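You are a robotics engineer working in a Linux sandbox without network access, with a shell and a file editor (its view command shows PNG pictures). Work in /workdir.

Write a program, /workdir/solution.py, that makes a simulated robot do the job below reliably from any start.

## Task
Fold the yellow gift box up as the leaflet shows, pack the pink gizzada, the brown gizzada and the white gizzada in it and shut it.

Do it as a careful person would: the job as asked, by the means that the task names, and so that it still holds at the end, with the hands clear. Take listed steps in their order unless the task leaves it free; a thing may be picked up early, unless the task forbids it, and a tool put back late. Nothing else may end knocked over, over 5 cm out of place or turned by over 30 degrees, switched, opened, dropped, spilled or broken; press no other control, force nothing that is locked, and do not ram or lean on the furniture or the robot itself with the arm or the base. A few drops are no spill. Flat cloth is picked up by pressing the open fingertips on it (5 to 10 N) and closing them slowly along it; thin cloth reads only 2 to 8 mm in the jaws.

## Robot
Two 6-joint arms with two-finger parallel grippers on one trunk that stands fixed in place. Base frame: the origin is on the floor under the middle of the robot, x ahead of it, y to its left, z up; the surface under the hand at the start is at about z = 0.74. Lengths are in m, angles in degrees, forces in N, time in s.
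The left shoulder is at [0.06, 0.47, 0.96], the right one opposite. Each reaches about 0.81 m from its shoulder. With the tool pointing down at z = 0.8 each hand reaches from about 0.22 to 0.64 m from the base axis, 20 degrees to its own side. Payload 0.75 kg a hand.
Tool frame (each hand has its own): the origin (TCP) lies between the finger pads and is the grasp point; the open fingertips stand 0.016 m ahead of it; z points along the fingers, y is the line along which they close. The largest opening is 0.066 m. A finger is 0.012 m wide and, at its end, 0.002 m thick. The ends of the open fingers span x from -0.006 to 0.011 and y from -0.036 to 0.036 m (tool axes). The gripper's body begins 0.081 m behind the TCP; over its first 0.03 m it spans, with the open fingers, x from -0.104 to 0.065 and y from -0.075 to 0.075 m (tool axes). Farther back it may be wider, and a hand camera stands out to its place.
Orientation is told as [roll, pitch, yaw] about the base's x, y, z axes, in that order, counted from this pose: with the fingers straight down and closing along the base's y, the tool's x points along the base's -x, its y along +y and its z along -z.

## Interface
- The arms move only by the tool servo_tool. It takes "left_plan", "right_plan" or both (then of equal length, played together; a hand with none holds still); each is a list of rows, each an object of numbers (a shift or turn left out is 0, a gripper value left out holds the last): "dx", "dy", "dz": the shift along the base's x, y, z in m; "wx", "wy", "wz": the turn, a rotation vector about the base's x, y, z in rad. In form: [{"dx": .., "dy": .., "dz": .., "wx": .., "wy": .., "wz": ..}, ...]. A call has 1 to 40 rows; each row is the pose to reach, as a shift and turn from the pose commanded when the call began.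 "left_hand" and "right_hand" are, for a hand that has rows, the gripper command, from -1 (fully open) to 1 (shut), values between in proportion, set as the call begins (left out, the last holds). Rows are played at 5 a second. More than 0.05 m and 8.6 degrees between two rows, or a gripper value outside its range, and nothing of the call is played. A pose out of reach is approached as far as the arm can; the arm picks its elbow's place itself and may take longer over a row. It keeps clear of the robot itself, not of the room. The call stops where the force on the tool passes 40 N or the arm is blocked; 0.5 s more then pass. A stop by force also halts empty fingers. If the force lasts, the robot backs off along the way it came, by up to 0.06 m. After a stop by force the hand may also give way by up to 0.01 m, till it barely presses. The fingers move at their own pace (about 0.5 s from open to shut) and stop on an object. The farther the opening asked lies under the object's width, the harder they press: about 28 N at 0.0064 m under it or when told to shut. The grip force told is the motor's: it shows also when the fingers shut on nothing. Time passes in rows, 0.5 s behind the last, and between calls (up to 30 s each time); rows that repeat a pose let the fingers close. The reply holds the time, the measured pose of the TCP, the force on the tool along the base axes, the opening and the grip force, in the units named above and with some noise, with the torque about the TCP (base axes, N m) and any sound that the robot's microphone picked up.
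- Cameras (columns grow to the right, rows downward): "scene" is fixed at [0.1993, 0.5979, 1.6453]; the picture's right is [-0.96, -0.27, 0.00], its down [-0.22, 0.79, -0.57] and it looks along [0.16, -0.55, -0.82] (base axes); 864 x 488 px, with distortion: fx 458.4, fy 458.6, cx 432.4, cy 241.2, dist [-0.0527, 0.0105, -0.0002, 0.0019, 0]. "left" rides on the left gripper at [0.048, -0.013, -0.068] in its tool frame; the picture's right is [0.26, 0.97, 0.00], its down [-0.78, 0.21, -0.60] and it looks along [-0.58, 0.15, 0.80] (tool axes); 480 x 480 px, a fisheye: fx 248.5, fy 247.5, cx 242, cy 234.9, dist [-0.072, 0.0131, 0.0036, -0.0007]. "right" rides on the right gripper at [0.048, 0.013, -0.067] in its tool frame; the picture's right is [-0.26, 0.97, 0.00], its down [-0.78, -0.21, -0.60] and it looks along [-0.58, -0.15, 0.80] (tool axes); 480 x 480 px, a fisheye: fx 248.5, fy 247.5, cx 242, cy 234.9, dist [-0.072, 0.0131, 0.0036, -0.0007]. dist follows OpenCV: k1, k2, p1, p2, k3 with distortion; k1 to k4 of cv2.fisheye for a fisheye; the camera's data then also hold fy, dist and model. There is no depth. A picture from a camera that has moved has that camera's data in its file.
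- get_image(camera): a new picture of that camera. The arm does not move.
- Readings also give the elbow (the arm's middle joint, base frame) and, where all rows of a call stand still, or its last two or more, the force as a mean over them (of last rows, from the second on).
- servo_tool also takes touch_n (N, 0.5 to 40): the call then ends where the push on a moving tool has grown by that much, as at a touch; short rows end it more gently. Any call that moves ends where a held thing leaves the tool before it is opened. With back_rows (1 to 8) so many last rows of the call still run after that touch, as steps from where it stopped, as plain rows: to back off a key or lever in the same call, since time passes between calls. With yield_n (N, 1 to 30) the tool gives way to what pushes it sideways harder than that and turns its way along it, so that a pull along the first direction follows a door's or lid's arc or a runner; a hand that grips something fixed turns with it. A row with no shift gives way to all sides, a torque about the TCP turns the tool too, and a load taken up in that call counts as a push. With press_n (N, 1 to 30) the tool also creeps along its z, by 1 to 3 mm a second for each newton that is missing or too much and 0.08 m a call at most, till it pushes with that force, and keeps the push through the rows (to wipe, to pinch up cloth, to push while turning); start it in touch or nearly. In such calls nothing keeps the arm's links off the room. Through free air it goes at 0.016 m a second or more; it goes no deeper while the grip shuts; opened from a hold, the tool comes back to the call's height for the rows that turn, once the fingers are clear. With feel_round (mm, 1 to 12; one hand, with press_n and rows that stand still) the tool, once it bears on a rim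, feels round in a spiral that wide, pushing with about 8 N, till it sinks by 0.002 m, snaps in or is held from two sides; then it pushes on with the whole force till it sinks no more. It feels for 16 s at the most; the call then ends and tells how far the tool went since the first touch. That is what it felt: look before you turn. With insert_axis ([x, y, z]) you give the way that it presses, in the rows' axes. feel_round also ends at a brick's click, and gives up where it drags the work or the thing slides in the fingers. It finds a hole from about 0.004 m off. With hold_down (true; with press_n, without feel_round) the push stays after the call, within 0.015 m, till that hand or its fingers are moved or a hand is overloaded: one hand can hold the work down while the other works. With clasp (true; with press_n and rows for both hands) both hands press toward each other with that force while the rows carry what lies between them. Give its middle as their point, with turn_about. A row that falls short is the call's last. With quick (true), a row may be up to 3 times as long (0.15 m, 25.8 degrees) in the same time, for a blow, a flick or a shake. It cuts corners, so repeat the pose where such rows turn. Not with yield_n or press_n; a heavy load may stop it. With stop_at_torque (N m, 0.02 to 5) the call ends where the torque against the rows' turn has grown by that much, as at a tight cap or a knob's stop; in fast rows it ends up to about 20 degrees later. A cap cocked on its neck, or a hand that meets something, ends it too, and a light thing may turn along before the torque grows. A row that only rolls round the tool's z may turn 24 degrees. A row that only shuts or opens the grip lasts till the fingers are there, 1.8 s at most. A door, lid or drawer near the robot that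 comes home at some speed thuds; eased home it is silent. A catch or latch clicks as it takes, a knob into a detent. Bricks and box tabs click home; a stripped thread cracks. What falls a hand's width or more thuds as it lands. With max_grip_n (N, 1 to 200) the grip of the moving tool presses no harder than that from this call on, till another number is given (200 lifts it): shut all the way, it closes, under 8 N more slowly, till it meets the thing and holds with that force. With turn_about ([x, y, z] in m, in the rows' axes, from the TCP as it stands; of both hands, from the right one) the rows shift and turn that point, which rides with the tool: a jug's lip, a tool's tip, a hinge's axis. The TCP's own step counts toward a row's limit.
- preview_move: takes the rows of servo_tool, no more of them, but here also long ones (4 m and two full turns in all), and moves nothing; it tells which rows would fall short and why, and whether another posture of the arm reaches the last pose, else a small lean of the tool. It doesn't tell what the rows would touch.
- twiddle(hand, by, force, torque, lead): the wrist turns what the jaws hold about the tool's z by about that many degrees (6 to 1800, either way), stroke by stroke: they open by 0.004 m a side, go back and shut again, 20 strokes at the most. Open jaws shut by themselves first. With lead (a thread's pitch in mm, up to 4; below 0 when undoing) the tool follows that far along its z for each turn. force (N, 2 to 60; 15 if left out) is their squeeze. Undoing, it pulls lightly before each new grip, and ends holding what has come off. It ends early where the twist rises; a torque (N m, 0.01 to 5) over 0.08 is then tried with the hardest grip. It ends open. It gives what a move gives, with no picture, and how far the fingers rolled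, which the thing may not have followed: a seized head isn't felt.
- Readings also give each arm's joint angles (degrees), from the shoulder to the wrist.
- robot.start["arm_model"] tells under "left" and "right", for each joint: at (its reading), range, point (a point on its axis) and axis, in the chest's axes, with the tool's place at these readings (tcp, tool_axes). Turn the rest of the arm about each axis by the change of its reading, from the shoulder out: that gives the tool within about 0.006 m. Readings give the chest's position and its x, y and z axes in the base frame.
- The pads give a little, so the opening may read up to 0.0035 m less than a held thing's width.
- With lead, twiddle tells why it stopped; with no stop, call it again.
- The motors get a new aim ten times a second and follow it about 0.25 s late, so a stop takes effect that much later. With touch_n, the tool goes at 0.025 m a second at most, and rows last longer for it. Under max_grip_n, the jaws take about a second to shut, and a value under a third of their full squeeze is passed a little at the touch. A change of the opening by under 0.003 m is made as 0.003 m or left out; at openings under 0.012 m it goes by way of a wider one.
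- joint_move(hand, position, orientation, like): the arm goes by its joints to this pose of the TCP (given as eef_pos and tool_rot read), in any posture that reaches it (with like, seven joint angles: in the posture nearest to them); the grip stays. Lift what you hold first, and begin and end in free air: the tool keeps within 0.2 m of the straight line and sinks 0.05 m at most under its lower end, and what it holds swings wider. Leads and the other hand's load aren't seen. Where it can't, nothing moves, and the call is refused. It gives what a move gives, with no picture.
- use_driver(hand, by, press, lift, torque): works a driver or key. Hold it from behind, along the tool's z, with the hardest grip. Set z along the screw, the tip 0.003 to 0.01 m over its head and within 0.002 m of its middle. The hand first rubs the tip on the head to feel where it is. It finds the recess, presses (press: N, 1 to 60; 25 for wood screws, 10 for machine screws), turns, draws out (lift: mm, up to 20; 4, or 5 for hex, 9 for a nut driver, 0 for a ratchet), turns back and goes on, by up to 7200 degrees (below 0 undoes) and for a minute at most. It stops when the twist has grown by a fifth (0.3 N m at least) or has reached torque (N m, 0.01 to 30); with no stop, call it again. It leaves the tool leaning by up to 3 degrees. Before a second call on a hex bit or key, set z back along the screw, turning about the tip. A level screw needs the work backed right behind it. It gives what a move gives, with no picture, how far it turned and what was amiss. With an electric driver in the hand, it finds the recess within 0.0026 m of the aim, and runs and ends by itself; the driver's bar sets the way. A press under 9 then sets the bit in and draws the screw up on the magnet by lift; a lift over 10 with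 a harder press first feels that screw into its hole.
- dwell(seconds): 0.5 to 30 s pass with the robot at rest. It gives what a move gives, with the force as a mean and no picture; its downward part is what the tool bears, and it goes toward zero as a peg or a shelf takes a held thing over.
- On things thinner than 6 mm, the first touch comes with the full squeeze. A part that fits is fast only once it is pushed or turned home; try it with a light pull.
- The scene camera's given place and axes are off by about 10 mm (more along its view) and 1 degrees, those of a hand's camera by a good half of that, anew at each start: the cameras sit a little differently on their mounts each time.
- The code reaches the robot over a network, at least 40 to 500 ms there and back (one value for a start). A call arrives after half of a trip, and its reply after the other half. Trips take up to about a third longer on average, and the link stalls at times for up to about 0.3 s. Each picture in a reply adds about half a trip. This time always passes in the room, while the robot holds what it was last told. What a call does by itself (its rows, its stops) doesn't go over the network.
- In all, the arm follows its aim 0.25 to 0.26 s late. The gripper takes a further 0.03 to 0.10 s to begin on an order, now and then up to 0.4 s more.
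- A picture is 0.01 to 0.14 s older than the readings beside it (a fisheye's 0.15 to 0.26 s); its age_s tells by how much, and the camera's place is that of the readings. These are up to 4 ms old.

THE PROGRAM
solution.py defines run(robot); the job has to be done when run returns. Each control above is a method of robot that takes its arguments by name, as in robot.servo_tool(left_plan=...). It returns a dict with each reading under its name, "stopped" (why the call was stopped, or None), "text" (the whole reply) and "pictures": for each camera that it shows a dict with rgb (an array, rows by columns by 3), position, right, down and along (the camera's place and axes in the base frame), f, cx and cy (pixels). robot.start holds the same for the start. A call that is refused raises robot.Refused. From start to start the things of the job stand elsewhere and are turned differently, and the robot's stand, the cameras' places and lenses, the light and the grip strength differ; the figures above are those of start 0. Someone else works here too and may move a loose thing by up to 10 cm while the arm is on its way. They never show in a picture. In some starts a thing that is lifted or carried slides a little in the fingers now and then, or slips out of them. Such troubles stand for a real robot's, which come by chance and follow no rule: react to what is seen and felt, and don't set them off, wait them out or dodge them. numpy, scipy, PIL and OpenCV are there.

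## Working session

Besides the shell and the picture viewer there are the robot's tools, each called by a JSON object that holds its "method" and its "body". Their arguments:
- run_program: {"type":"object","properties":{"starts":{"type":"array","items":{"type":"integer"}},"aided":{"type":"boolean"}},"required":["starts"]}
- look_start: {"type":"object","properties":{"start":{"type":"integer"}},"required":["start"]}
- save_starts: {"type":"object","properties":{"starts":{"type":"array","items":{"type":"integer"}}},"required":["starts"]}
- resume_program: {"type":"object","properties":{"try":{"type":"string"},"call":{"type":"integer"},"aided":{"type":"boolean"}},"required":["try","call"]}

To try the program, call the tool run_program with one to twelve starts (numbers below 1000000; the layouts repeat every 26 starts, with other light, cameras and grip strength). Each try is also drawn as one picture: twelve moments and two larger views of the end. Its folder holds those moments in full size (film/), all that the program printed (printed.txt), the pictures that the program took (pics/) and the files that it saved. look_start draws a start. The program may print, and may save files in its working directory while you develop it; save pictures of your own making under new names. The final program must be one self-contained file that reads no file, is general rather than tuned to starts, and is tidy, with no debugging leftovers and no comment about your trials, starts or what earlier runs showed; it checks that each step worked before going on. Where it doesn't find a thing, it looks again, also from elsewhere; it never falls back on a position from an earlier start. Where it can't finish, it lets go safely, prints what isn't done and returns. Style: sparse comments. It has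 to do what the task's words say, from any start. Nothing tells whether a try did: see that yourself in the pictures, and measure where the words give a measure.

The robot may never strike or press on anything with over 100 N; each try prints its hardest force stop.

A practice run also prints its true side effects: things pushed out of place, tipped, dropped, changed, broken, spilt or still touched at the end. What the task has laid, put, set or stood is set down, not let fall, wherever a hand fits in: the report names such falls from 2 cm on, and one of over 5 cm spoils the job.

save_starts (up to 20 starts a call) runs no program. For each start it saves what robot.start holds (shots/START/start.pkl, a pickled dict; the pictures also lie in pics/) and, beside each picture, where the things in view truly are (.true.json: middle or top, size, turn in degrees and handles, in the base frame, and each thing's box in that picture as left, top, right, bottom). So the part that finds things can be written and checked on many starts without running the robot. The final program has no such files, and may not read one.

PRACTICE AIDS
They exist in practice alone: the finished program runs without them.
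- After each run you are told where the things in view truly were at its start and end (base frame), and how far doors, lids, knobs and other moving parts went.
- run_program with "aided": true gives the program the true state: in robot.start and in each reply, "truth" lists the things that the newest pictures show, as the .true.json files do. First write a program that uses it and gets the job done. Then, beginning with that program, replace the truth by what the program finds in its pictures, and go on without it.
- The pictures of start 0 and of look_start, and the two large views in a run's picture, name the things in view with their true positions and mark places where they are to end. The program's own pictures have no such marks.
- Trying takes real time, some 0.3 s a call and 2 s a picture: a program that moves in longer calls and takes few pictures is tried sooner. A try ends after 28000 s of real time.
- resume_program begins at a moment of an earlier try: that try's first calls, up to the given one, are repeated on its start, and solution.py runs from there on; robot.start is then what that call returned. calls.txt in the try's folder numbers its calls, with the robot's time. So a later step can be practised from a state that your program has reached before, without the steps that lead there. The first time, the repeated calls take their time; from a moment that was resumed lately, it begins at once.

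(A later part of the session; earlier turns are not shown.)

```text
truly, parts that move: yellow gift box right outer wall turns from 90 (shut) to 0 (open) degrees: -0 at the start, -1.3 to 90.7 on the way, 89.5 at the end; yellow gift box right back ear turns from 90 (shut) to 0 (open) degrees: 0 at the start, -40.1 to 172 on the way, 89.5 at the end; yellow gift box right wall top turns from 90 (shut) to 0 (open) degrees: 0 at the start, 0 to 98.9 on the way, 79.7 at the end; yellow gift box right inner wall turns from 90 (shut) to 0 (open) degrees: 0 at the start, 0 to 110.2 on the way, 99.3 at the end; yellow gift box right front ear turns from 90 (shut) to 0 (open) degrees: -0 at the start, -69.2 to 172 on the way, 89.4 at the end; yellow gift box back wall turns from 90 (shut) to 0 (open) degrees: -0 at the start, -0 to 151.1 on the way, 91.6 at the end; yellow gift box right lid wing turns from 90 (shut) to 0 (open) degrees: 0 at the start, -10.8 to 172 on the way, 96.7 at the end; yellow gift box left inner wall turns from 90 (shut) to 0 (open) degrees: 0 at the start, -0.1 to 102.9 on the way, 99.3 at the end
While trying to pack the pink gizzada: the pink gizzada is no longer where it was.
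The box is folded, packed and shut.

start 109: the program ran to its end; ended at 976 s after 572 calls; force stops 0; side effects: none; picture: runs/099_start109/film.png
truly, at the start (base frame, m): yellow gift box middle [0.358, -0.045, 0.741], turned -96.0 degrees; pink gizzada middle [0.639, 0.155, 0.749], turned -47.0 degrees; yellow gift box inside top [0.362, -0.046, 0.743], turned -96.0 degrees; brown gizzada middle [0.51, 0.246, 0.749], turned -167.0 degrees; white gizzada middle [0.548, -0.268, 0.749], turned 155.0 degrees; yellow gift box right outer wall middle [0.345, -0.177, 0.741], turned to -0.0 degrees (shut 90.0, open 0.0); yellow gift box right front ear middle [0.272, -0.164, 0.741], turned to -0.0 degrees (shut 90.0, open 0.0); yellow gift box right wall top middle [0.343, -0.204, 0.741], turned to 0.0 degrees (shut 90.0, open 0.0); yellow gift box right inner wall middle [0.34, -0.231, 0.741], turned to 0.0 degrees (shut 90.0, open 0.0); yellow gift box right back ear middle [0.42, -0.179, 0.741], turned to 0.0 degrees (shut 90.0, open 0.0); yellow gift box left wall top middle [0.373, 0.114, 0.741], turned to 0.0 degrees (shut 90.0, open 0.0); yellow gift box front wall middle [0.283, -0.038, 0.741], turned to 0.0 degrees (shut 90.0, open 0.0); yellow gift box left front ear middle [0.296, 0.088, 0.741], turned to -0.0 degrees (shut 90.0, open 0.0); yellow gift box left outer wall middle [0.371, 0.087, 0.741], turned to -0.0 degrees (shut 90.0, open 0.0); yellow gift box left inner wall middle [0.376, 0.14, 0.741], turned to 0.0 degrees (shut 90.0, open 0.0); yellow gift box back wall middle [0.433, -0.052, 0.741], turned to -0.0 degrees (shut 90.0, open 0.0)
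truly, at the end (base frame, m): yellow gift box left wall top middle [0.395, 0.129, 0.79], turned to 79.7 degrees (shut 90.0, open 0.0); yellow gift box right wall top middle [0.399, -0.081, 0.79], turned to 80.1 degrees (shut 90.0, open 0.0); yellow gift box left lid wing middle [0.395, 0.119, 0.77], turned to 96.0 degrees (shut 90.0, open 0.0); yellow gift box right lid wing middle [0.399, -0.071, 0.77], turned to 95.9 degrees (shut 90.0, open 0.0); yellow gift box left inner wall middle [0.395, 0.126, 0.767], turned to 99.3 degrees (shut 90.0, open 0.0); yellow gift box left outer wall middle [0.395, 0.133, 0.766], turned to 89.5 degrees (shut 90.0, open 0.0); yellow gift box right inner wall middle [0.399, -0.077, 0.767], turned to 98.9 degrees (shut 90.0, open 0.0); yellow gift box right outer wall middle [0.399, -0.084, 0.766], turned to 89.5 degrees (shut 90.0, open 0.0); yellow gift box lid middle [0.397, 0.024, 0.787], turned to 91.1 degrees (shut 90.0, open 0.0); yellow gift box back wall middle [0.448, 0.025, 0.766], turned to 91.6 degrees (shut 90.0, open 0.0); yellow gift box front wall middle [0.345, 0.023, 0.765], turned to 88.9 degrees (shut 90.0, open 0.0); yellow gift box tuck flap middle [0.348, 0.023, 0.764], turned to 88.4 degrees (shut 90.0, open 0.0); gift box leaflet middle [0.837, -0.067, 0.873], turned -98.0 degrees
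truly, parts that move: yellow gift box right outer wall turns from 90 (shut) to 0 (open) degrees: -0 at the start, -1.8 to 90.8 on the way, 89.5 at the end; yellow gift box right front ear turns from 90 (shut) to 0 (open) degrees: -0 at the start, -65.8 to 172 on the way, 89.4 at the end; yellow gift box right wall top turns from 90 (shut) to 0 (open) degrees: 0 at the start, 0 to 99.1 on the way, 80.1 at the end; yellow gift box right inner wall turns from 90 (shut) to 0 (open) degrees: 0 at the start, 0 to 106.2 on the way, 98.9 at the end; yellow gift box right back ear turns from 90 (shut) to 0 (open) degrees: 0 at the start, -59.8 to 172 on the way, 89.5 at the end; yellow gift box left wall top turns from 90 (shut) to 0 (open) degrees: 0 at the start, 0 to 99 on the way, 79.7 at the end; yellow gift box front wall turns from 90 (shut) to 0 (open) degrees: 0 at the start, 0 to 156.9 on the way, 88.9 at the end; yellow gift box left front ear turns from 90 (shut) to 0 (open) degrees: -0 at the start, -65.8 to 172 on the way, 89.4 at the end
While trying to set the brown gizzada aside: the brown gizzada is no longer where it was.
The box is folded, packed and shut.

start 111: the program ran to its end; ended at 936 s after 577 calls; force stops 0; side effects: none; picture: runs/099_start111/film.png
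truly, at the start (base frame, m): yellow gift box middle [0.416, -0.067, 0.741], turned 52.0 degrees; pink gizzada middle [0.449, 0.201, 0.749], turned -96.0 degrees; yellow gift box inside top [0.413, -0.064, 0.743], turned 52.0 degrees; brown gizzada middle [0.469, 0.308, 0.749], turned 132.0 degrees; white gizzada middle [0.408, -0.299, 0.749], turned -139.0 degrees; yellow gift box left front ear middle [0.395, -0.212, 0.741], turned to -0.0 degrees (shut 90.0, open 0.0); yellow gift box left outer wall middle [0.334, -0.171, 0.741], turned to -0.0 degrees (shut 90.0, open 0.0); yellow gift box left wall top middle [0.317, -0.192, 0.741], turned to 0.0 degrees (shut 90.0, open 0.0); yellow gift box left inner wall middle [0.3, -0.213, 0.741], turned to 0.0 degrees (shut 90.0, open 0.0); yellow gift box right lid wing middle [0.368, 0.116, 0.741], turned to 0.0 degrees (shut 90.0, open 0.0); yellow gift box left back ear middle [0.279, -0.121, 0.741], turned to 0.0 degrees (shut 90.0, open 0.0); yellow gift box front wall middle [0.475, -0.113, 0.741], turned to 0.0 degrees (shut 90.0, open 0.0); yellow gift box lid middle [0.298, 0.026, 0.741], turned to -0.0 degrees (shut 90.0, open 0.0); yellow gift box tuck flap middle [0.243, 0.069, 0.741], turned to 0.0 degrees (shut 90.0, open 0.0); yellow gift box right back ear middle [0.436, 0.079, 0.741], turned to 0.0 degrees (shut 90.0, open 0.0); yellow gift box back wall middle [0.356, -0.02, 0.741], turned to -0.0 degrees (shut 90.0, open 0.0)
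truly, at the end (base frame, m): yellow gift box left wall top middle [0.389, 0.113, 0.79], turned to 79.6 degrees (shut 90.0, open 0.0); yellow gift box right wall top middle [0.391, -0.097, 0.79], turned to 80.8 degrees (shut 90.0, open 0.0); yellow gift box left lid wing middle [0.389, 0.103, 0.77], turned to 95.4 degrees (shut 90.0, open 0.0); yellow gift box right lid wing middle [0.391, -0.087, 0.77], turned to 95.7 degrees (shut 90.0, open 0.0); yellow gift box left inner wall middle [0.389, 0.11, 0.767], turned to 99.4 degrees (shut 90.0, open 0.0); yellow gift box right inner wall middle [0.391, -0.093, 0.767], turned to 98.2 degrees (shut 90.0, open 0.0); yellow gift box left outer wall middle [0.389, 0.117, 0.766], turned to 89.5 degrees (shut 90.0, open 0.0); yellow gift box right outer wall middle [0.391, -0.1, 0.766], turned to 89.5 degrees (shut 90.0, open 0.0); yellow gift box lid middle [0.39, 0.008, 0.787], turned to 91.1 degrees (shut 90.0, open 0.0); yellow gift box back wall middle [0.441, 0.009, 0.766], turned to 91.6 degrees (shut 90.0, open 0.0); yellow gift box front wall middle [0.338, 0.008, 0.765], turned to 88.9 degrees (shut 90.0, open 0.0); gift box leaflet middle [0.803, -0.06, 0.873], turned -89.0 degrees
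truly, parts that move: yellow gift box left front ear turns from 90 (shut) to 0 (open) degrees: -0 at the start, -73.9 to 172 on the way, 89.4 at the end; yellow gift box left outer wall turns from 90 (shut) to 0 (open) degrees: -0 at the start, -0 to 90.7 on the way, 89.5 at the end; yellow gift box left wall top turns from 90 (shut) to 0 (open) degrees: 0 at the start, 0 to 98.8 on the way, 79.6 at the end; yellow gift box left inner wall turns from 90 (shut) to 0 (open) degrees: 0 at the start, 0 to 109.4 on the way, 99.4 at the end; yellow gift box right lid wing turns from 90 (shut) to 0 (open) degrees: 0 at the start, -10 to 172 on the way, 95.7 at the end; yellow gift box left back ear turns from 90 (shut) to 0 (open) degrees: 0 at the start, -39.9 to 172 on the way, 89.5 at the end; yellow gift box front wall turns from 90 (shut) to 0 (open) degrees: 0 at the start, 0 to 159.4 on the way, 88.9 at the end; yellow gift box lid turns from 90 (shut) to 0 (open) degrees: -0 at the start, -4 to 91.1 on the way, 91.1 at the end
The box is folded, packed and shut.

start 112: the program ran to its end; ended at 850 s after 523 calls; force stops 0; side effects: none; picture: runs/099_start112/film.png
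truly, at the start (base frame, m): yellow gift box middle [0.291, -0.113, 0.741], turned -93.0 degrees; pink gizzada middle [0.278, 0.245, 0.749], turned -2.0 degrees; yellow gift box inside top [0.295, -0.113, 0.743], turned -93.0 degrees; brown gizzada middle [0.441, 0.219, 0.749], turned 52.0 degrees; white gizzada middle [0.411, -0.407, 0.749], turned 18.0 degrees; yellow gift box right back ear middle [0.358, -0.244, 0.741], turned to 0.0 degrees (shut 90.0, open 0.0); yellow gift box right outer wall middle [0.283, -0.245, 0.741], turned to -0.0 degrees (shut 90.0, open 0.0); yellow gift box right lid wing middle [0.435, -0.236, 0.741], turned to 0.0 degrees (shut 90.0, open 0.0); yellow gift box right wall top middle [0.282, -0.273, 0.741], turned to 0.0 degrees (shut 90.0, open 0.0); yellow gift box back wall middle [0.366, -0.117, 0.741], turned to -0.0 degrees (shut 90.0, open 0.0); yellow gift box right inner wall middle [0.28, -0.299, 0.741], turned to 0.0 degrees (shut 90.0, open 0.0); yellow gift box lid middle [0.44, -0.122, 0.741], turned to -0.0 degrees (shut 90.0, open 0.0); yellow gift box left wall top middle [0.3, 0.046, 0.741], turned to 0.0 degrees (shut 90.0, open 0.0); yellow gift box left inner wall middle [0.301, 0.073, 0.741], turned to 0.0 degrees (shut 90.0, open 0.0); yellow gift box right front ear middle [0.21, -0.236, 0.741], turned to -0.0 degrees (shut 90.0, open 0.0); yellow gift box left outer wall middle [0.298, 0.019, 0.741], turned to -0.0 degrees (shut 90.0, open 0.0)
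truly, at the end (base frame, m): yellow gift box left wall top middle [0.39, 0.12, 0.79], turned to 79.6 degrees (shut 90.0, open 0.0); yellow gift box right wall top middle [0.391, -0.09, 0.79], turned to 81.2 degrees (shut 90.0, open 0.0); yellow gift box left lid wing middle [0.39, 0.11, 0.77], turned to 98.1 degrees (shut 90.0, open 0.0); yellow gift box left inner wall middle [0.39, 0.116, 0.768], turned to 99.4 degrees (shut 90.0, open 0.0); yellow gift box right lid wing middle [0.391, -0.08, 0.77], turned to 98.1 degrees (shut 90.0, open 0.0); yellow gift box left outer wall middle [0.39, 0.123, 0.766], turned to 89.5 degrees (shut 90.0, open 0.0); yellow gift box right inner wall middle [0.391, -0.086, 0.767], turned to 97.8 degrees (shut 90.0, open 0.0); yellow gift box right outer wall middle [0.391, -0.094, 0.766], turned to 89.5 degrees (shut 90.0, open 0.0); yellow gift box lid middle [0.391, 0.015, 0.787], turned to 91.1 degrees (shut 90.0, open 0.0); yellow gift box back wall middle [0.442, 0.015, 0.766], turned to 91.6 degrees (shut 90.0, open 0.0); yellow gift box front wall middle [0.339, 0.015, 0.765], turned to 88.9 degrees (shut 90.0, open 0.0); gift box leaflet middle [0.749, -0.123, 0.873], turned -87.0 degrees
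truly, parts that move: yellow gift box right back ear turns from 90 (shut) to 0 (open) degrees: 0 at the start, -23.9 to 172 on the way, 89.5 at the end; yellow gift box right outer wall turns from 90 (shut) to 0 (open) degrees: -0 at the start, -2.3 to 90.8 on the way, 89.5 at the end; yellow gift box right lid wing turns from 90 (shut) to 0 (open) degrees: 0 at the start, -7.2 to 172 on the way, 98.1 at the end; yellow gift box right wall top turns from 90 (shut) to 0 (open) degrees: 0 at the start, 0 to 98.9 on the way, 81.2 at the end; yellow gift box back wall turns from 90 (shut) to 0 (open) degrees: -0 at the start, -0 to 146.4 on the way, 91.6 at the end; yellow gift box right inner wall turns from 90 (shut) to 0 (open) degrees: 0 at the start, 0 to 99.5 on the way, 97.8 at the end; yellow gift box lid turns from 90 (shut) to 0 (open) degrees: -0 at the start, -0.4 to 91.1 on the way, 91.1 at the end; yellow gift box left wall top turns from 90 (shut) to 0 (open) degrees: 0 at the start, 0 to 97.9 on the way, 79.6 at the end
The box is folded, packed and shut.

start 113: the program ran to its end; ended at 918 s after 558 calls; force stops 0; side effects: none; picture: runs/099_start113/film.png
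truly, at the start (base frame, m): yellow gift box middle [0.39, 0.009, 0.741], turned -93.0 degrees; pink gizzada middle [0.375, 0.29, 0.749], turned -70.0 degrees; yellow gift box inside top [0.394, 0.009, 0.743], turned -93.0 degrees; brown gizzada middle [0.549, 0.278, 0.749], turned -145.0 degrees; white gizzada middle [0.43, -0.284, 0.749], turned -139.0 degrees; yellow gift box left inner wall middle [0.4, 0.195, 0.741], turned to 0.0 degrees (shut 90.0, open 0.0); yellow gift box left wall top middle [0.399, 0.169, 0.741], turned to 0.0 degrees (shut 90.0, open 0.0); yellow gift box right front ear middle [0.309, -0.114, 0.741], turned to -0.0 degrees (shut 90.0, open 0.0); yellow gift box right outer wall middle [0.383, -0.123, 0.741], turned to -0.0 degrees (shut 90.0, open 0.0); yellow gift box right wall top middle [0.382, -0.151, 0.741], turned to 0.0 degrees (shut 90.0, open 0.0); yellow gift box right inner wall middle [0.38, -0.177, 0.741], turned to 0.0 degrees (shut 90.0, open 0.0); yellow gift box left outer wall middle [0.397, 0.141, 0.741], turned to -0.0 degrees (shut 90.0, open 0.0); yellow gift box left back ear middle [0.471, 0.132, 0.741], turned to 0.0 degrees (shut 90.0, open 0.0); yellow gift box left front ear middle [0.323, 0.14, 0.741], turned to -0.0 degrees (shut 90.0, open 0.0); yellow gift box right back ear middle [0.457, -0.122, 0.741], turned to 0.0 degrees (shut 90.0, open 0.0); yellow gift box front wall middle [0.315, 0.013, 0.741], turned to 0.0 degrees (shut 90.0, open 0.0)
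truly, at the end (base frame, m): yellow gift box left wall top middle [0.401, 0.126, 0.79], turned to 82.8 degrees (shut 90.0, open 0.0); yellow gift box right wall top middle [0.399, -0.085, 0.79], turned to 82.6 degrees (shut 90.0, open 0.0); yellow gift box left lid wing middle [0.401, 0.116, 0.77], turned to 96.3 degrees (shut 90.0, open 0.0); yellow gift box left outer wall middle [0.401, 0.129, 0.766], turned to 89.4 degrees (shut 90.0, open 0.0); yellow gift box left inner wall middle [0.401, 0.122, 0.767], turned to 96.3 degrees (shut 90.0, open 0.0); yellow gift box right lid wing middle [0.399, -0.075, 0.77], turned to 96.3 degrees (shut 90.0, open 0.0); yellow gift box right inner wall middle [0.399, -0.081, 0.767], turned to 96.4 degrees (shut 90.0, open 0.0); yellow gift box right outer wall middle [0.399, -0.088, 0.766], turned to 89.5 degrees (shut 90.0, open 0.0); yellow gift box lid middle [0.4, 0.021, 0.787], turned to 91.1 degrees (shut 90.0, open 0.0); yellow gift box back wall middle [0.451, 0.02, 0.766], turned to 91.6 degrees (shut 90.0, open 0.0); yellow gift box front wall middle [0.348, 0.021, 0.765], turned to 88.9 degrees (shut 90.0, open 0.0); yellow gift box tuck flap middle [0.351, 0.021, 0.764], turned to 88.4 degrees (shut 90.0, open 0.0); gift box leaflet middle [0.743, 0.047, 0.873], turned -96.0 degrees
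truly, parts that move: yellow gift box left inner wall turns from 90 (shut) to 0 (open) degrees: 0 at the start, 0 to 108.5 on the way, 96.3 at the end; yellow gift box left wall top turns from 90 (shut) to 0 (open) degrees: 0 at the start, 0 to 99 on the way, 82.8 at the end; yellow gift box right front ear turns from 90 (shut) to 0 (open) degrees: -0 at the start, -71.4 to 172 on the way, 89.4 at the end; yellow gift box right outer wall turns from 90 (shut) to 0 (open) degrees: -0 at the start, -2.2 to 90.7 on the way, 89.5 at the end; yellow gift box right wall top turns from 90 (shut) to 0 (open) degrees: 0 at the start, 0 to 99.1 on the way, 82.6 at the end; yellow gift box right inner wall turns from 90 (shut) to 0 (open) degrees: 0 at the start, 0 to 109.1 on the way, 96.4 at the end; yellow gift box left outer wall turns from 90 (shut) to 0 (open) degrees: -0 at the start, -0 to 90.8 on the way, 89.4 at the end; yellow gift box left back ear turns from 90 (shut) to 0 (open) degrees: 0 at the start, -57.3 to 172 on the way, 89.4 at the end
While trying to set the white gizzada aside: the white gizzada is no longer where it was.
The box is folded, packed and shut.

start 115: the program ran to its end; ended at 981 s after 567 calls; force stops 0; side effects: none; picture: runs/099_start115/film.png
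truly, at the start (base frame, m): yellow gift box middle [0.443, -0.12, 0.741], turned 111.0 degrees; pink gizzada middle [0.531, 0.242, 0.749], turned -106.0 degrees; yellow gift box inside top [0.439, -0.122, 0.743], turned 111.0 degrees; brown gizzada middle [0.409, 0.201, 0.749], turned -171.0 degrees; white gizzada middle [0.338, -0.379, 0.749], turned -99.0 degrees; yellow gift box back wall middle [0.372, -0.147, 0.741], turned to -0.0 degrees (shut 90.0, open 0.0); yellow gift box lid middle [0.303, -0.173, 0.741], turned to -0.0 degrees (shut 90.0, open 0.0); yellow gift box right inner wall middle [0.377, 0.054, 0.741], turned to 0.0 degrees (shut 90.0, open 0.0); yellow gift box left back ear middle [0.418, -0.265, 0.741], turned to 0.0 degrees (shut 90.0, open 0.0); yellow gift box left lid wing middle [0.342, -0.28, 0.741], turned to 0.0 degrees (shut 90.0, open 0.0); yellow gift box right wall top middle [0.386, 0.03, 0.741], turned to 0.0 degrees (shut 90.0, open 0.0); yellow gift box right outer wall middle [0.396, 0.004, 0.741], turned to -0.0 degrees (shut 90.0, open 0.0); yellow gift box left outer wall middle [0.489, -0.244, 0.741], turned to -0.0 degrees (shut 90.0, open 0.0); yellow gift box tuck flap middle [0.237, -0.197, 0.741], turned to 0.0 degrees (shut 90.0, open 0.0); yellow gift box right back ear middle [0.329, -0.027, 0.741], turned to 0.0 degrees (shut 90.0, open 0.0); yellow gift box left wall top middle [0.499, -0.27, 0.741], turned to 0.0 degrees (shut 90.0, open 0.0)
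truly, at the end (base frame, m): yellow gift box left wall top middle [0.395, 0.122, 0.79], turned to 81.0 degrees (shut 90.0, open 0.0); yellow gift box right wall top middle [0.4, -0.089, 0.79], turned to 82.3 degrees (shut 90.0, open 0.0); yellow gift box left lid wing middle [0.395, 0.111, 0.77], turned to 96.3 degrees (shut 90.0, open 0.0); yellow gift box left inner wall middle [0.395, 0.118, 0.767], turned to 98.0 degrees (shut 90.0, open 0.0); yellow gift box left outer wall middle [0.394, 0.125, 0.766], turned to 89.5 degrees (shut 90.0, open 0.0); yellow gift box right lid wing middle [0.4, -0.079, 0.77], turned to 96.5 degrees (shut 90.0, open 0.0); yellow gift box right inner wall middle [0.4, -0.085, 0.767], turned to 96.7 degrees (shut 90.0, open 0.0); yellow gift box right outer wall middle [0.4, -0.092, 0.766], turned to 89.5 degrees (shut 90.0, open 0.0); yellow gift box lid middle [0.398, 0.016, 0.787], turned to 91.1 degrees (shut 90.0, open 0.0); yellow gift box back wall middle [0.448, 0.018, 0.766], turned to 91.6 degrees (shut 90.0, open 0.0); yellow gift box front wall middle [0.345, 0.015, 0.765], turned to 88.9 degrees (shut 90.0, open 0.0); gift box leaflet middle [0.746, -0.04, 0.873], turned -82.0 degrees
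truly, parts that move: yellow gift box back wall turns from 90 (shut) to 0 (open) degrees: -0 at the start, -0 to 150.5 on the way, 91.6 at the end; yellow gift box lid turns from 90 (shut) to 0 (open) degrees: -0 at the start, -3.4 to 91.1 on the way, 91.1 at the end; yellow gift box right inner wall turns from 90 (shut) to 0 (open) degrees: 0 at the start, 0 to 109.2 on the way, 96.7 at the end; yellow gift box left back ear turns from 90 (shut) to 0 (open) degrees: 0 at the start, -37.7 to 172 on the way, 89.5 at the end; yellow gift box left lid wing turns from 90 (shut) to 0 (open) degrees: 0 at the start, 0 to 172 on the way, 96.3 at the end; yellow gift box right wall top turns from 90 (shut) to 0 (open) degrees: 0 at the start, -0.1 to 99 on the way, 82.3 at the end; yellow gift box right outer wall turns from 90 (shut) to 0 (open) degrees: -0 at the start, -1.6 to 90.7 on the way, 89.5 at the end; yellow gift box left outer wall turns from 90 (shut) to 0 (open) degrees: -0 at the start, -0 to 90.7 on the way, 89.5 at the end
The box is folded, packed and shut.

start 117: the program ran to its end; ended at 914 s after 517 calls; force stops 0; side effects: none; picture: runs/099_start117/film.png
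truly, at the start (base frame, m): yellow gift box middle [0.352, 0.008, 0.741], turned -115.0 degrees; pink gizzada middle [0.406, 0.35, 0.749], turned -25.0 degrees; yellow gift box inside top [0.355, 0.006, 0.743], turned -115.0 degrees; brown gizzada middle [0.225, 0.3, 0.749], turned 37.0 degrees; white gizzada middle [0.375, -0.305, 0.749], turned -77.0 degrees; yellow gift box right outer wall middle [0.295, -0.112, 0.741], turned to -0.0 degrees (shut 90.0, open 0.0); yellow gift box right front ear middle [0.23, -0.075, 0.741], turned to -0.0 degrees (shut 90.0, open 0.0); yellow gift box right wall top middle [0.283, -0.137, 0.741], turned to 0.0 degrees (shut 90.0, open 0.0); yellow gift box left front ear middle [0.339, 0.154, 0.741], turned to -0.0 degrees (shut 90.0, open 0.0); yellow gift box right inner wall middle [0.272, -0.161, 0.741], turned to 0.0 degrees (shut 90.0, open 0.0); yellow gift box right back ear middle [0.364, -0.139, 0.741], turned to 0.0 degrees (shut 90.0, open 0.0); yellow gift box front wall middle [0.284, 0.04, 0.741], turned to 0.0 degrees (shut 90.0, open 0.0); yellow gift box left outer wall middle [0.408, 0.127, 0.741], turned to -0.0 degrees (shut 90.0, open 0.0); yellow gift box left wall top middle [0.42, 0.152, 0.741], turned to 0.0 degrees (shut 90.0, open 0.0); yellow gift box back wall middle [0.42, -0.025, 0.741], turned to -0.0 degrees (shut 90.0, open 0.0); yellow gift box left inner wall middle [0.431, 0.176, 0.741], turned to 0.0 degrees (shut 90.0, open 0.0)
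truly, at the end (base frame, m): yellow gift box left wall top middle [0.397, 0.125, 0.79], turned to 81.9 degrees (shut 90.0, open 0.0); yellow gift box right wall top middle [0.399, -0.085, 0.79], turned to 79.7 degrees (shut 90.0, open 0.0); yellow gift box left lid wing middle [0.397, 0.115, 0.77], turned to 96.3 degrees (shut 90.0, open 0.0); yellow gift box left inner wall middle [0.397, 0.121, 0.767], turned to 97.2 degrees (shut 90.0, open 0.0); yellow gift box left outer wall middle [0.397, 0.128, 0.766], turned to 89.5 degrees (shut 90.0, open 0.0); yellow gift box right lid wing middle [0.399, -0.075, 0.77], turned to 96.0 degrees (shut 90.0, open 0.0); yellow gift box right inner wall middle [0.399, -0.082, 0.767], turned to 99.3 degrees (shut 90.0, open 0.0); yellow gift box right outer wall middle [0.4, -0.089, 0.766], turned to 89.5 degrees (shut 90.0, open 0.0); yellow gift box lid middle [0.398, 0.02, 0.787], turned to 91.1 degrees (shut 90.0, open 0.0); yellow gift box back wall middle [0.449, 0.02, 0.766], turned to 91.6 degrees (shut 90.0, open 0.0); yellow gift box front wall middle [0.346, 0.019, 0.765], turned to 88.9 degrees (shut 90.0, open 0.0); gift box leaflet middle [0.727, 0.004, 0.873], turned -88.0 degrees
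truly, parts that move: yellow gift box right outer wall turns from 90 (shut) to 0 (open) degrees: -0 at the start, -3.2 to 90.7 on the way, 89.5 at the end; yellow gift box right front ear turns from 90 (shut) to 0 (open) degrees: -0 at the start, -68.8 to 172 on the way, 89.4 at the end; yellow gift box right wall top turns from 90 (shut) to 0 (open) degrees: 0 at the start, 0 to 99.2 on the way, 79.7 at the end; yellow gift box left front ear turns from 90 (shut) to 0 (open) degrees: -0 at the start, -68.8 to 172 on the way, 89.4 at the end; yellow gift box right inner wall turns from 90 (shut) to 0 (open) degrees: 0 at the start, 0 to 106 on the way, 99.3 at the end; yellow gift box right back ear turns from 90 (shut) to 0 (open) degrees: 0 at the start, -40.6 to 172 on the way, 89.4 at the end; yellow gift box front wall turns from 90 (shut) to 0 (open) degrees: 0 at the start, 0 to 157.8 on the way, 88.9 at the end; yellow gift box left outer wall turns from 90 (shut) to 0 (open) degrees: -0 at the start, -0 to 90.7 on the way, 89.5 at the end
The box is folded, packed and shut.

start 118: the program ran to its end; ended at 978 s after 526 calls; force stops 0; side effects: none; picture: runs/099_start118/film.png
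truly, at the start (base frame, m): yellow gift box middle [0.345, -0.048, 0.741], turned -79.0 degrees; pink gizzada middle [0.252, 0.244, 0.749], turned -43.0 degrees; yellow gift box inside top [0.349, -0.047, 0.743], turned -79.0 degrees; brown gizzada middle [0.356, 0.319, 0.749], turned 166.0 degrees; white gizzada middle [0.271, -0.307, 0.749], turned -172.0 degrees; yellow gift box left inner wall middle [0.31, 0.135, 0.741], turned to 0.0 degrees (shut 90.0, open 0.0); yellow gift box left wall top middle [0.315, 0.109, 0.741], turned to 0.0 degrees (shut 90.0, open 0.0); yellow gift box left back ear middle [0.394, 0.091, 0.741], turned to 0.0 degrees (shut 90.0, open 0.0); yellow gift box left outer wall middle [0.32, 0.083, 0.741], turned to -0.0 degrees (shut 90.0, open 0.0); yellow gift box left lid wing middle [0.471, 0.093, 0.741], turned to 0.0 degrees (shut 90.0, open 0.0); yellow gift box front wall middle [0.271, -0.062, 0.741], turned to 0.0 degrees (shut 90.0, open 0.0); yellow gift box right outer wall middle [0.37, -0.178, 0.741], turned to -0.0 degrees (shut 90.0, open 0.0); yellow gift box right front ear middle [0.296, -0.186, 0.741], turned to -0.0 degrees (shut 90.0, open 0.0); yellow gift box right wall top middle [0.375, -0.205, 0.741], turned to 0.0 degrees (shut 90.0, open 0.0); yellow gift box back wall middle [0.419, -0.033, 0.741], turned to -0.0 degrees (shut 90.0, open 0.0); yellow gift box left front ear middle [0.248, 0.063, 0.741], turned to -0.0 degrees (shut 90.0, open 0.0)
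truly, at the end (base frame, m): yellow gift box right wall top middle [0.394, -0.094, 0.79], turned to 82.8 degrees (shut 90.0, open 0.0); yellow gift box left wall top middle [0.388, 0.116, 0.79], turned to 82.2 degrees (shut 90.0, open 0.0); yellow gift box right lid wing middle [0.393, -0.084, 0.77], turned to 97.2 degrees (shut 90.0, open 0.0); yellow gift box left lid wing middle [0.388, 0.106, 0.77], turned to 97.3 degrees (shut 90.0, open 0.0); yellow gift box right inner wall middle [0.394, -0.09, 0.767], turned to 96.3 degrees (shut 90.0, open 0.0); yellow gift box right outer wall middle [0.394, -0.097, 0.766], turned to 89.4 degrees (shut 90.0, open 0.0); yellow gift box left inner wall middle [0.388, 0.112, 0.767], turned to 96.9 degrees (shut 90.0, open 0.0); yellow gift box left outer wall middle [0.388, 0.12, 0.766], turned to 89.5 degrees (shut 90.0, open 0.0); yellow gift box lid middle [0.391, 0.011, 0.787], turned to 91.1 degrees (shut 90.0, open 0.0); yellow gift box back wall middle [0.442, 0.012, 0.766], turned to 91.6 degrees (shut 90.0, open 0.0); yellow gift box front wall middle [0.339, 0.01, 0.765], turned to 88.9 degrees (shut 90.0, open 0.0); gift box leaflet middle [0.769, -0.138, 0.873], turned -94.0 degrees
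truly, parts that move: yellow gift box left inner wall turns from 90 (shut) to 0 (open) degrees: 0 at the start, 0 to 108.2 on the way, 96.9 at the end; yellow gift box left wall top turns from 90 (shut) to 0 (open) degrees: 0 at the start, 0 to 96.8 on the way, 82.2 at the end; yellow gift box left back ear turns from 90 (shut) to 0 (open) degrees: 0 at the start, -22 to 172 on the way, 89.4 at the end; yellow gift box left outer wall turns from 90 (shut) to 0 (open) degrees: -0 at the start, -0.1 to 90.9 on the way, 89.5 at the end; yellow gift box left lid wing turns from 90 (shut) to 0 (open) degrees: 0 at the start, 0 to 172 on the way, 97.3 at the end; yellow gift box front wall turns from 90 (shut) to 0 (open) degrees: 0 at the start, 0 to 157.6 on the way, 88.9 at the end; yellow gift box right outer wall turns from 90 (shut) to 0 (open) degrees: -0 at the start, -3.4 to 90.8 on the way, 89.4 at the end; yellow gift box right front ear turns from 90 (shut) to 0 (open) degrees: -0 at the start, -68.1 to 172 on the way, 89.4 at the end
The box is folded, packed and shut.

start 119: the program ran to its end; ended at 989 s after 547 calls; force stops 0; side effects: none; picture: runs/099_start119/film.png
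truly, at the start (base frame, m): yellow gift box middle [0.352, -0.083, 0.741], turned -94.0 degrees; pink gizzada middle [0.655, 0.154, 0.749], turned 58.0 degrees; yellow gift box inside top [0.356, -0.083, 0.743], turned -94.0 degrees; brown gizzada middle [0.461, 0.248, 0.749], turned -130.0 degrees; white gizzada middle [0.579, -0.298, 0.749], turned -20.0 degrees; yellow gift box left inner wall middle [0.364, 0.103, 0.741], turned to 0.0 degrees (shut 90.0, open 0.0); yellow gift box left wall top middle [0.362, 0.077, 0.741], turned to 0.0 degrees (shut 90.0, open 0.0); yellow gift box left outer wall middle [0.36, 0.05, 0.741], turned to -0.0 degrees (shut 90.0, open 0.0); yellow gift box left front ear middle [0.286, 0.049, 0.741], turned to -0.0 degrees (shut 90.0, open 0.0); yellow gift box right outer wall middle [0.344, -0.215, 0.741], turned to -0.0 degrees (shut 90.0, open 0.0); yellow gift box right front ear middle [0.27, -0.205, 0.741], turned to -0.0 degrees (shut 90.0, open 0.0); yellow gift box left back ear middle [0.434, 0.04, 0.741], turned to 0.0 degrees (shut 90.0, open 0.0); yellow gift box right wall top middle [0.342, -0.242, 0.741], turned to 0.0 degrees (shut 90.0, open 0.0); yellow gift box front wall middle [0.277, -0.078, 0.741], turned to 0.0 degrees (shut 90.0, open 0.0); yellow gift box right inner wall middle [0.341, -0.269, 0.741], turned to 0.0 degrees (shut 90.0, open 0.0); yellow gift box right back ear middle [0.418, -0.214, 0.741], turned to 0.0 degrees (shut 90.0, open 0.0)
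truly, at the end (base frame, m): yellow gift box left wall top middle [0.392, 0.126, 0.79], turned to 79.8 degrees (shut 90.0, open 0.0); yellow gift box right wall top middle [0.395, -0.084, 0.79], turned to 80.4 degrees (shut 90.0, open 0.0); yellow gift box left lid wing middle [0.392, 0.116, 0.77], turned to 97.2 degrees (shut 90.0, open 0.0); yellow gift box right lid wing middle [0.395, -0.074, 0.77], turned to 97.1 degrees (shut 90.0, open 0.0); yellow gift box left inner wall middle [0.392, 0.122, 0.767], turned to 99.2 degrees (shut 90.0, open 0.0); yellow gift box left outer wall middle [0.392, 0.129, 0.766], turned to 89.5 degrees (shut 90.0, open 0.0); yellow gift box right inner wall middle [0.395, -0.08, 0.767], turned to 98.6 degrees (shut 90.0, open 0.0); yellow gift box right outer wall middle [0.395, -0.088, 0.766], turned to 89.5 degrees (shut 90.0, open 0.0); yellow gift box lid middle [0.394, 0.021, 0.787], turned to 91.1 degrees (shut 90.0, open 0.0); yellow gift box back wall middle [0.444, 0.022, 0.766], turned to 91.6 degrees (shut 90.0, open 0.0); yellow gift box front wall middle [0.342, 0.02, 0.765], turned to 88.9 degrees (shut 90.0, open 0.0); yellow gift box tuck flap middle [0.345, 0.02, 0.764], turned to 88.4 degrees (shut 90.0, open 0.0)
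truly, parts that move: yellow gift box left inner wall turns from 90 (shut) to 0 (open) degrees: 0 at the start, -0.1 to 105.2 on the way, 99.2 at the end; yellow gift box left wall top turns from 90 (shut) to 0 (open) degrees: 0 at the start, 0 to 99 on the way, 79.8 at the end; yellow gift box left outer wall turns from 90 (shut) to 0 (open) degrees: -0 at the start, -0 to 90.8 on the way, 89.5 at the end; yellow gift box left front ear turns from 90 (shut) to 0 (open) degrees: -0 at the start, -69.8 to 172 on the way, 89.4 at the end; yellow gift box right outer wall turns from 90 (shut) to 0 (open) degrees: -0 at the start, -1.8 to 90.8 on the way, 89.5 at the end; yellow gift box right front ear turns from 90 (shut) to 0 (open) degrees: -0 at the start, -69.8 to 172 on the way, 89.4 at the end; yellow gift box left back ear turns from 90 (shut) to 0 (open) degrees: 0 at the start, -62.7 to 172 on the way, 89.5 at the end; yellow gift box right wall top turns from 90 (shut) to 0 (open) degrees: 0 at the start, 0 to 98.9 on the way, 80.4 at the end
The box is folded, packed and shut.

start 121: the program ran to its end; ended at 951 s after 564 calls; force stops 0; side effects: none; picture: runs/099_start121/film.png
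truly, at the start (base frame, m): yellow gift box middle [0.44, -0.002, 0.741], turned 152.0 degrees; pink gizzada middle [0.33, 0.27, 0.749], turned -132.0 degrees; yellow gift box inside top [0.438, -0.005, 0.743], turned 152.0 degrees; brown gizzada middle [0.517, 0.205, 0.749], turned 45.0 degrees; white gizzada middle [0.56, -0.279, 0.749], turned -135.0 degrees; yellow gift box right lid wing middle [0.269, -0.081, 0.741], turned to 0.0 degrees (shut 90.0, open 0.0); yellow gift box right back ear middle [0.293, -0.008, 0.741], turned to 0.0 degrees (shut 90.0, open 0.0); yellow gift box right front ear middle [0.363, 0.123, 0.741], turned to -0.0 degrees (shut 90.0, open 0.0); yellow gift box lid middle [0.37, -0.134, 0.741], turned to -0.0 degrees (shut 90.0, open 0.0); yellow gift box back wall middle [0.405, -0.069, 0.741], turned to -0.0 degrees (shut 90.0, open 0.0); yellow gift box right outer wall middle [0.323, 0.06, 0.741], turned to -0.0 degrees (shut 90.0, open 0.0); yellow gift box tuck flap middle [0.337, -0.196, 0.741], turned to 0.0 degrees (shut 90.0, open 0.0); yellow gift box right wall top middle [0.299, 0.073, 0.741], turned to 0.0 degrees (shut 90.0, open 0.0); yellow gift box right inner wall middle [0.275, 0.085, 0.741], turned to 0.0 degrees (shut 90.0, open 0.0); yellow gift box front wall middle [0.475, 0.065, 0.741], turned to 0.0 degrees (shut 90.0, open 0.0); yellow gift box left lid wing middle [0.471, -0.188, 0.741], turned to 0.0 degrees (shut 90.0, open 0.0)
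truly, at the end (base frame, m): yellow gift box right wall top middle [0.394, -0.088, 0.79], turned to 81.3 degrees (shut 90.0, open 0.0); yellow gift box left wall top middle [0.389, 0.123, 0.79], turned to 81.7 degrees (shut 90.0, open 0.0); yellow gift box right lid wing middle [0.394, -0.078, 0.77], turned to 96.4 degrees (shut 90.0, open 0.0); yellow gift box left lid wing middle [0.389, 0.113, 0.77], turned to 95.8 degrees (shut 90.0, open 0.0); yellow gift box right inner wall middle [0.394, -0.084, 0.767], turned to 97.7 degrees (shut 90.0, open 0.0); yellow gift box right outer wall middle [0.394, -0.091, 0.766], turned to 89.5 degrees (shut 90.0, open 0.0); yellow gift box left inner wall middle [0.389, 0.119, 0.767], turned to 97.3 degrees (shut 90.0, open 0.0); yellow gift box left outer wall middle [0.389, 0.126, 0.766], turned to 89.5 degrees (shut 90.0, open 0.0); yellow gift box lid middle [0.392, 0.018, 0.787], turned to 91.1 degrees (shut 90.0, open 0.0); yellow gift box back wall middle [0.442, 0.019, 0.766], turned to 91.6 degrees (shut 90.0, open 0.0); yellow gift box front wall middle [0.339, 0.016, 0.765], turned to 88.9 degrees (shut 90.0, open 0.0); gift box leaflet middle [0.793, 0.08, 0.873], turned -87.0 degrees
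truly, parts that move: yellow gift box right lid wing turns from 90 (shut) to 0 (open) degrees: 0 at the start, -11.2 to 172 on the way, 96.4 at the end; yellow gift box right back ear turns from 90 (shut) to 0 (open) degrees: 0 at the start, -47.9 to 172 on the way, 89.4 at the end; yellow gift box right front ear turns from 90 (shut) to 0 (open) degrees: -0 at the start, -68.7 to 172 on the way, 89.4 at the end; yellow gift box lid turns from 90 (shut) to 0 (open) degrees: -0 at the start, -6.3 to 91.1 on the way, 91.1 at the end; yellow gift box back wall turns from 90 (shut) to 0 (open) degrees: -0 at the start, -0 to 153.2 on the way, 91.6 at the end; yellow gift box right outer wall turns from 90 (shut) to 0 (open) degrees: -0 at the start, -3.3 to 90.7 on the way, 89.5 at the end; yellow gift box tuck flap turns from 90 (shut) to 0 (open) degrees: 0 at the start, -0.6 to 137.2 on the way, 88.4 at the end; yellow gift box right wall top turns from 90 (shut) to 0 (open) degrees: 0 at the start, 0 to 99.1 on the way, 81.3 at the end
The box is folded, packed and shut.
```

```bash
cd /workdir && cp solution.py banked099.py && mkdir -p bank099 && cp core.py blank.py sight.py eyes.py ops.py main.py bank099/ && ls runs/099_start104/film && cat > t40.py <<'E'
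import cv2,glob,sys,numpy as np
rows=[]
for d in sorted(glob.glob(f'runs/{sys.argv[1]}_*')):
    P=sorted(glob.glob(d+'/pics/*.png'),key=lambda f:int(f.split('/')[-1].split('_')[0]))
    a=[f for f in P if 'left' in f][int(sys.argv[2])];b=[f for f in P if 'left' in f][-1]
    im=np.hstack([cv2.resize(cv2.imread(f)[60:420,60:420],(250,250),interpolation=cv2.INTER_AREA) for f in (a,b)])
    cv2.putText(im,d.split('start')[1],(5,20),0,.7,(0,255,0),2);rows.append(im)
while len(rows)%3: rows.append(rows[0]*0)
cv2.imwrite('m.png',np.vstack([np.hstack(rows[i:i+3]) for i in range(0,len(rows),3)]))
E
python3 t40.py 099 -4
```

```text
00_0s.png
01_39s.png
02_76s.png
03_123s.png
04_189s.png
05_235s.png
06_331s.png
07_423s.png
08_585s.png
09_802s.png
10_891s.png
11_1012s.png
```

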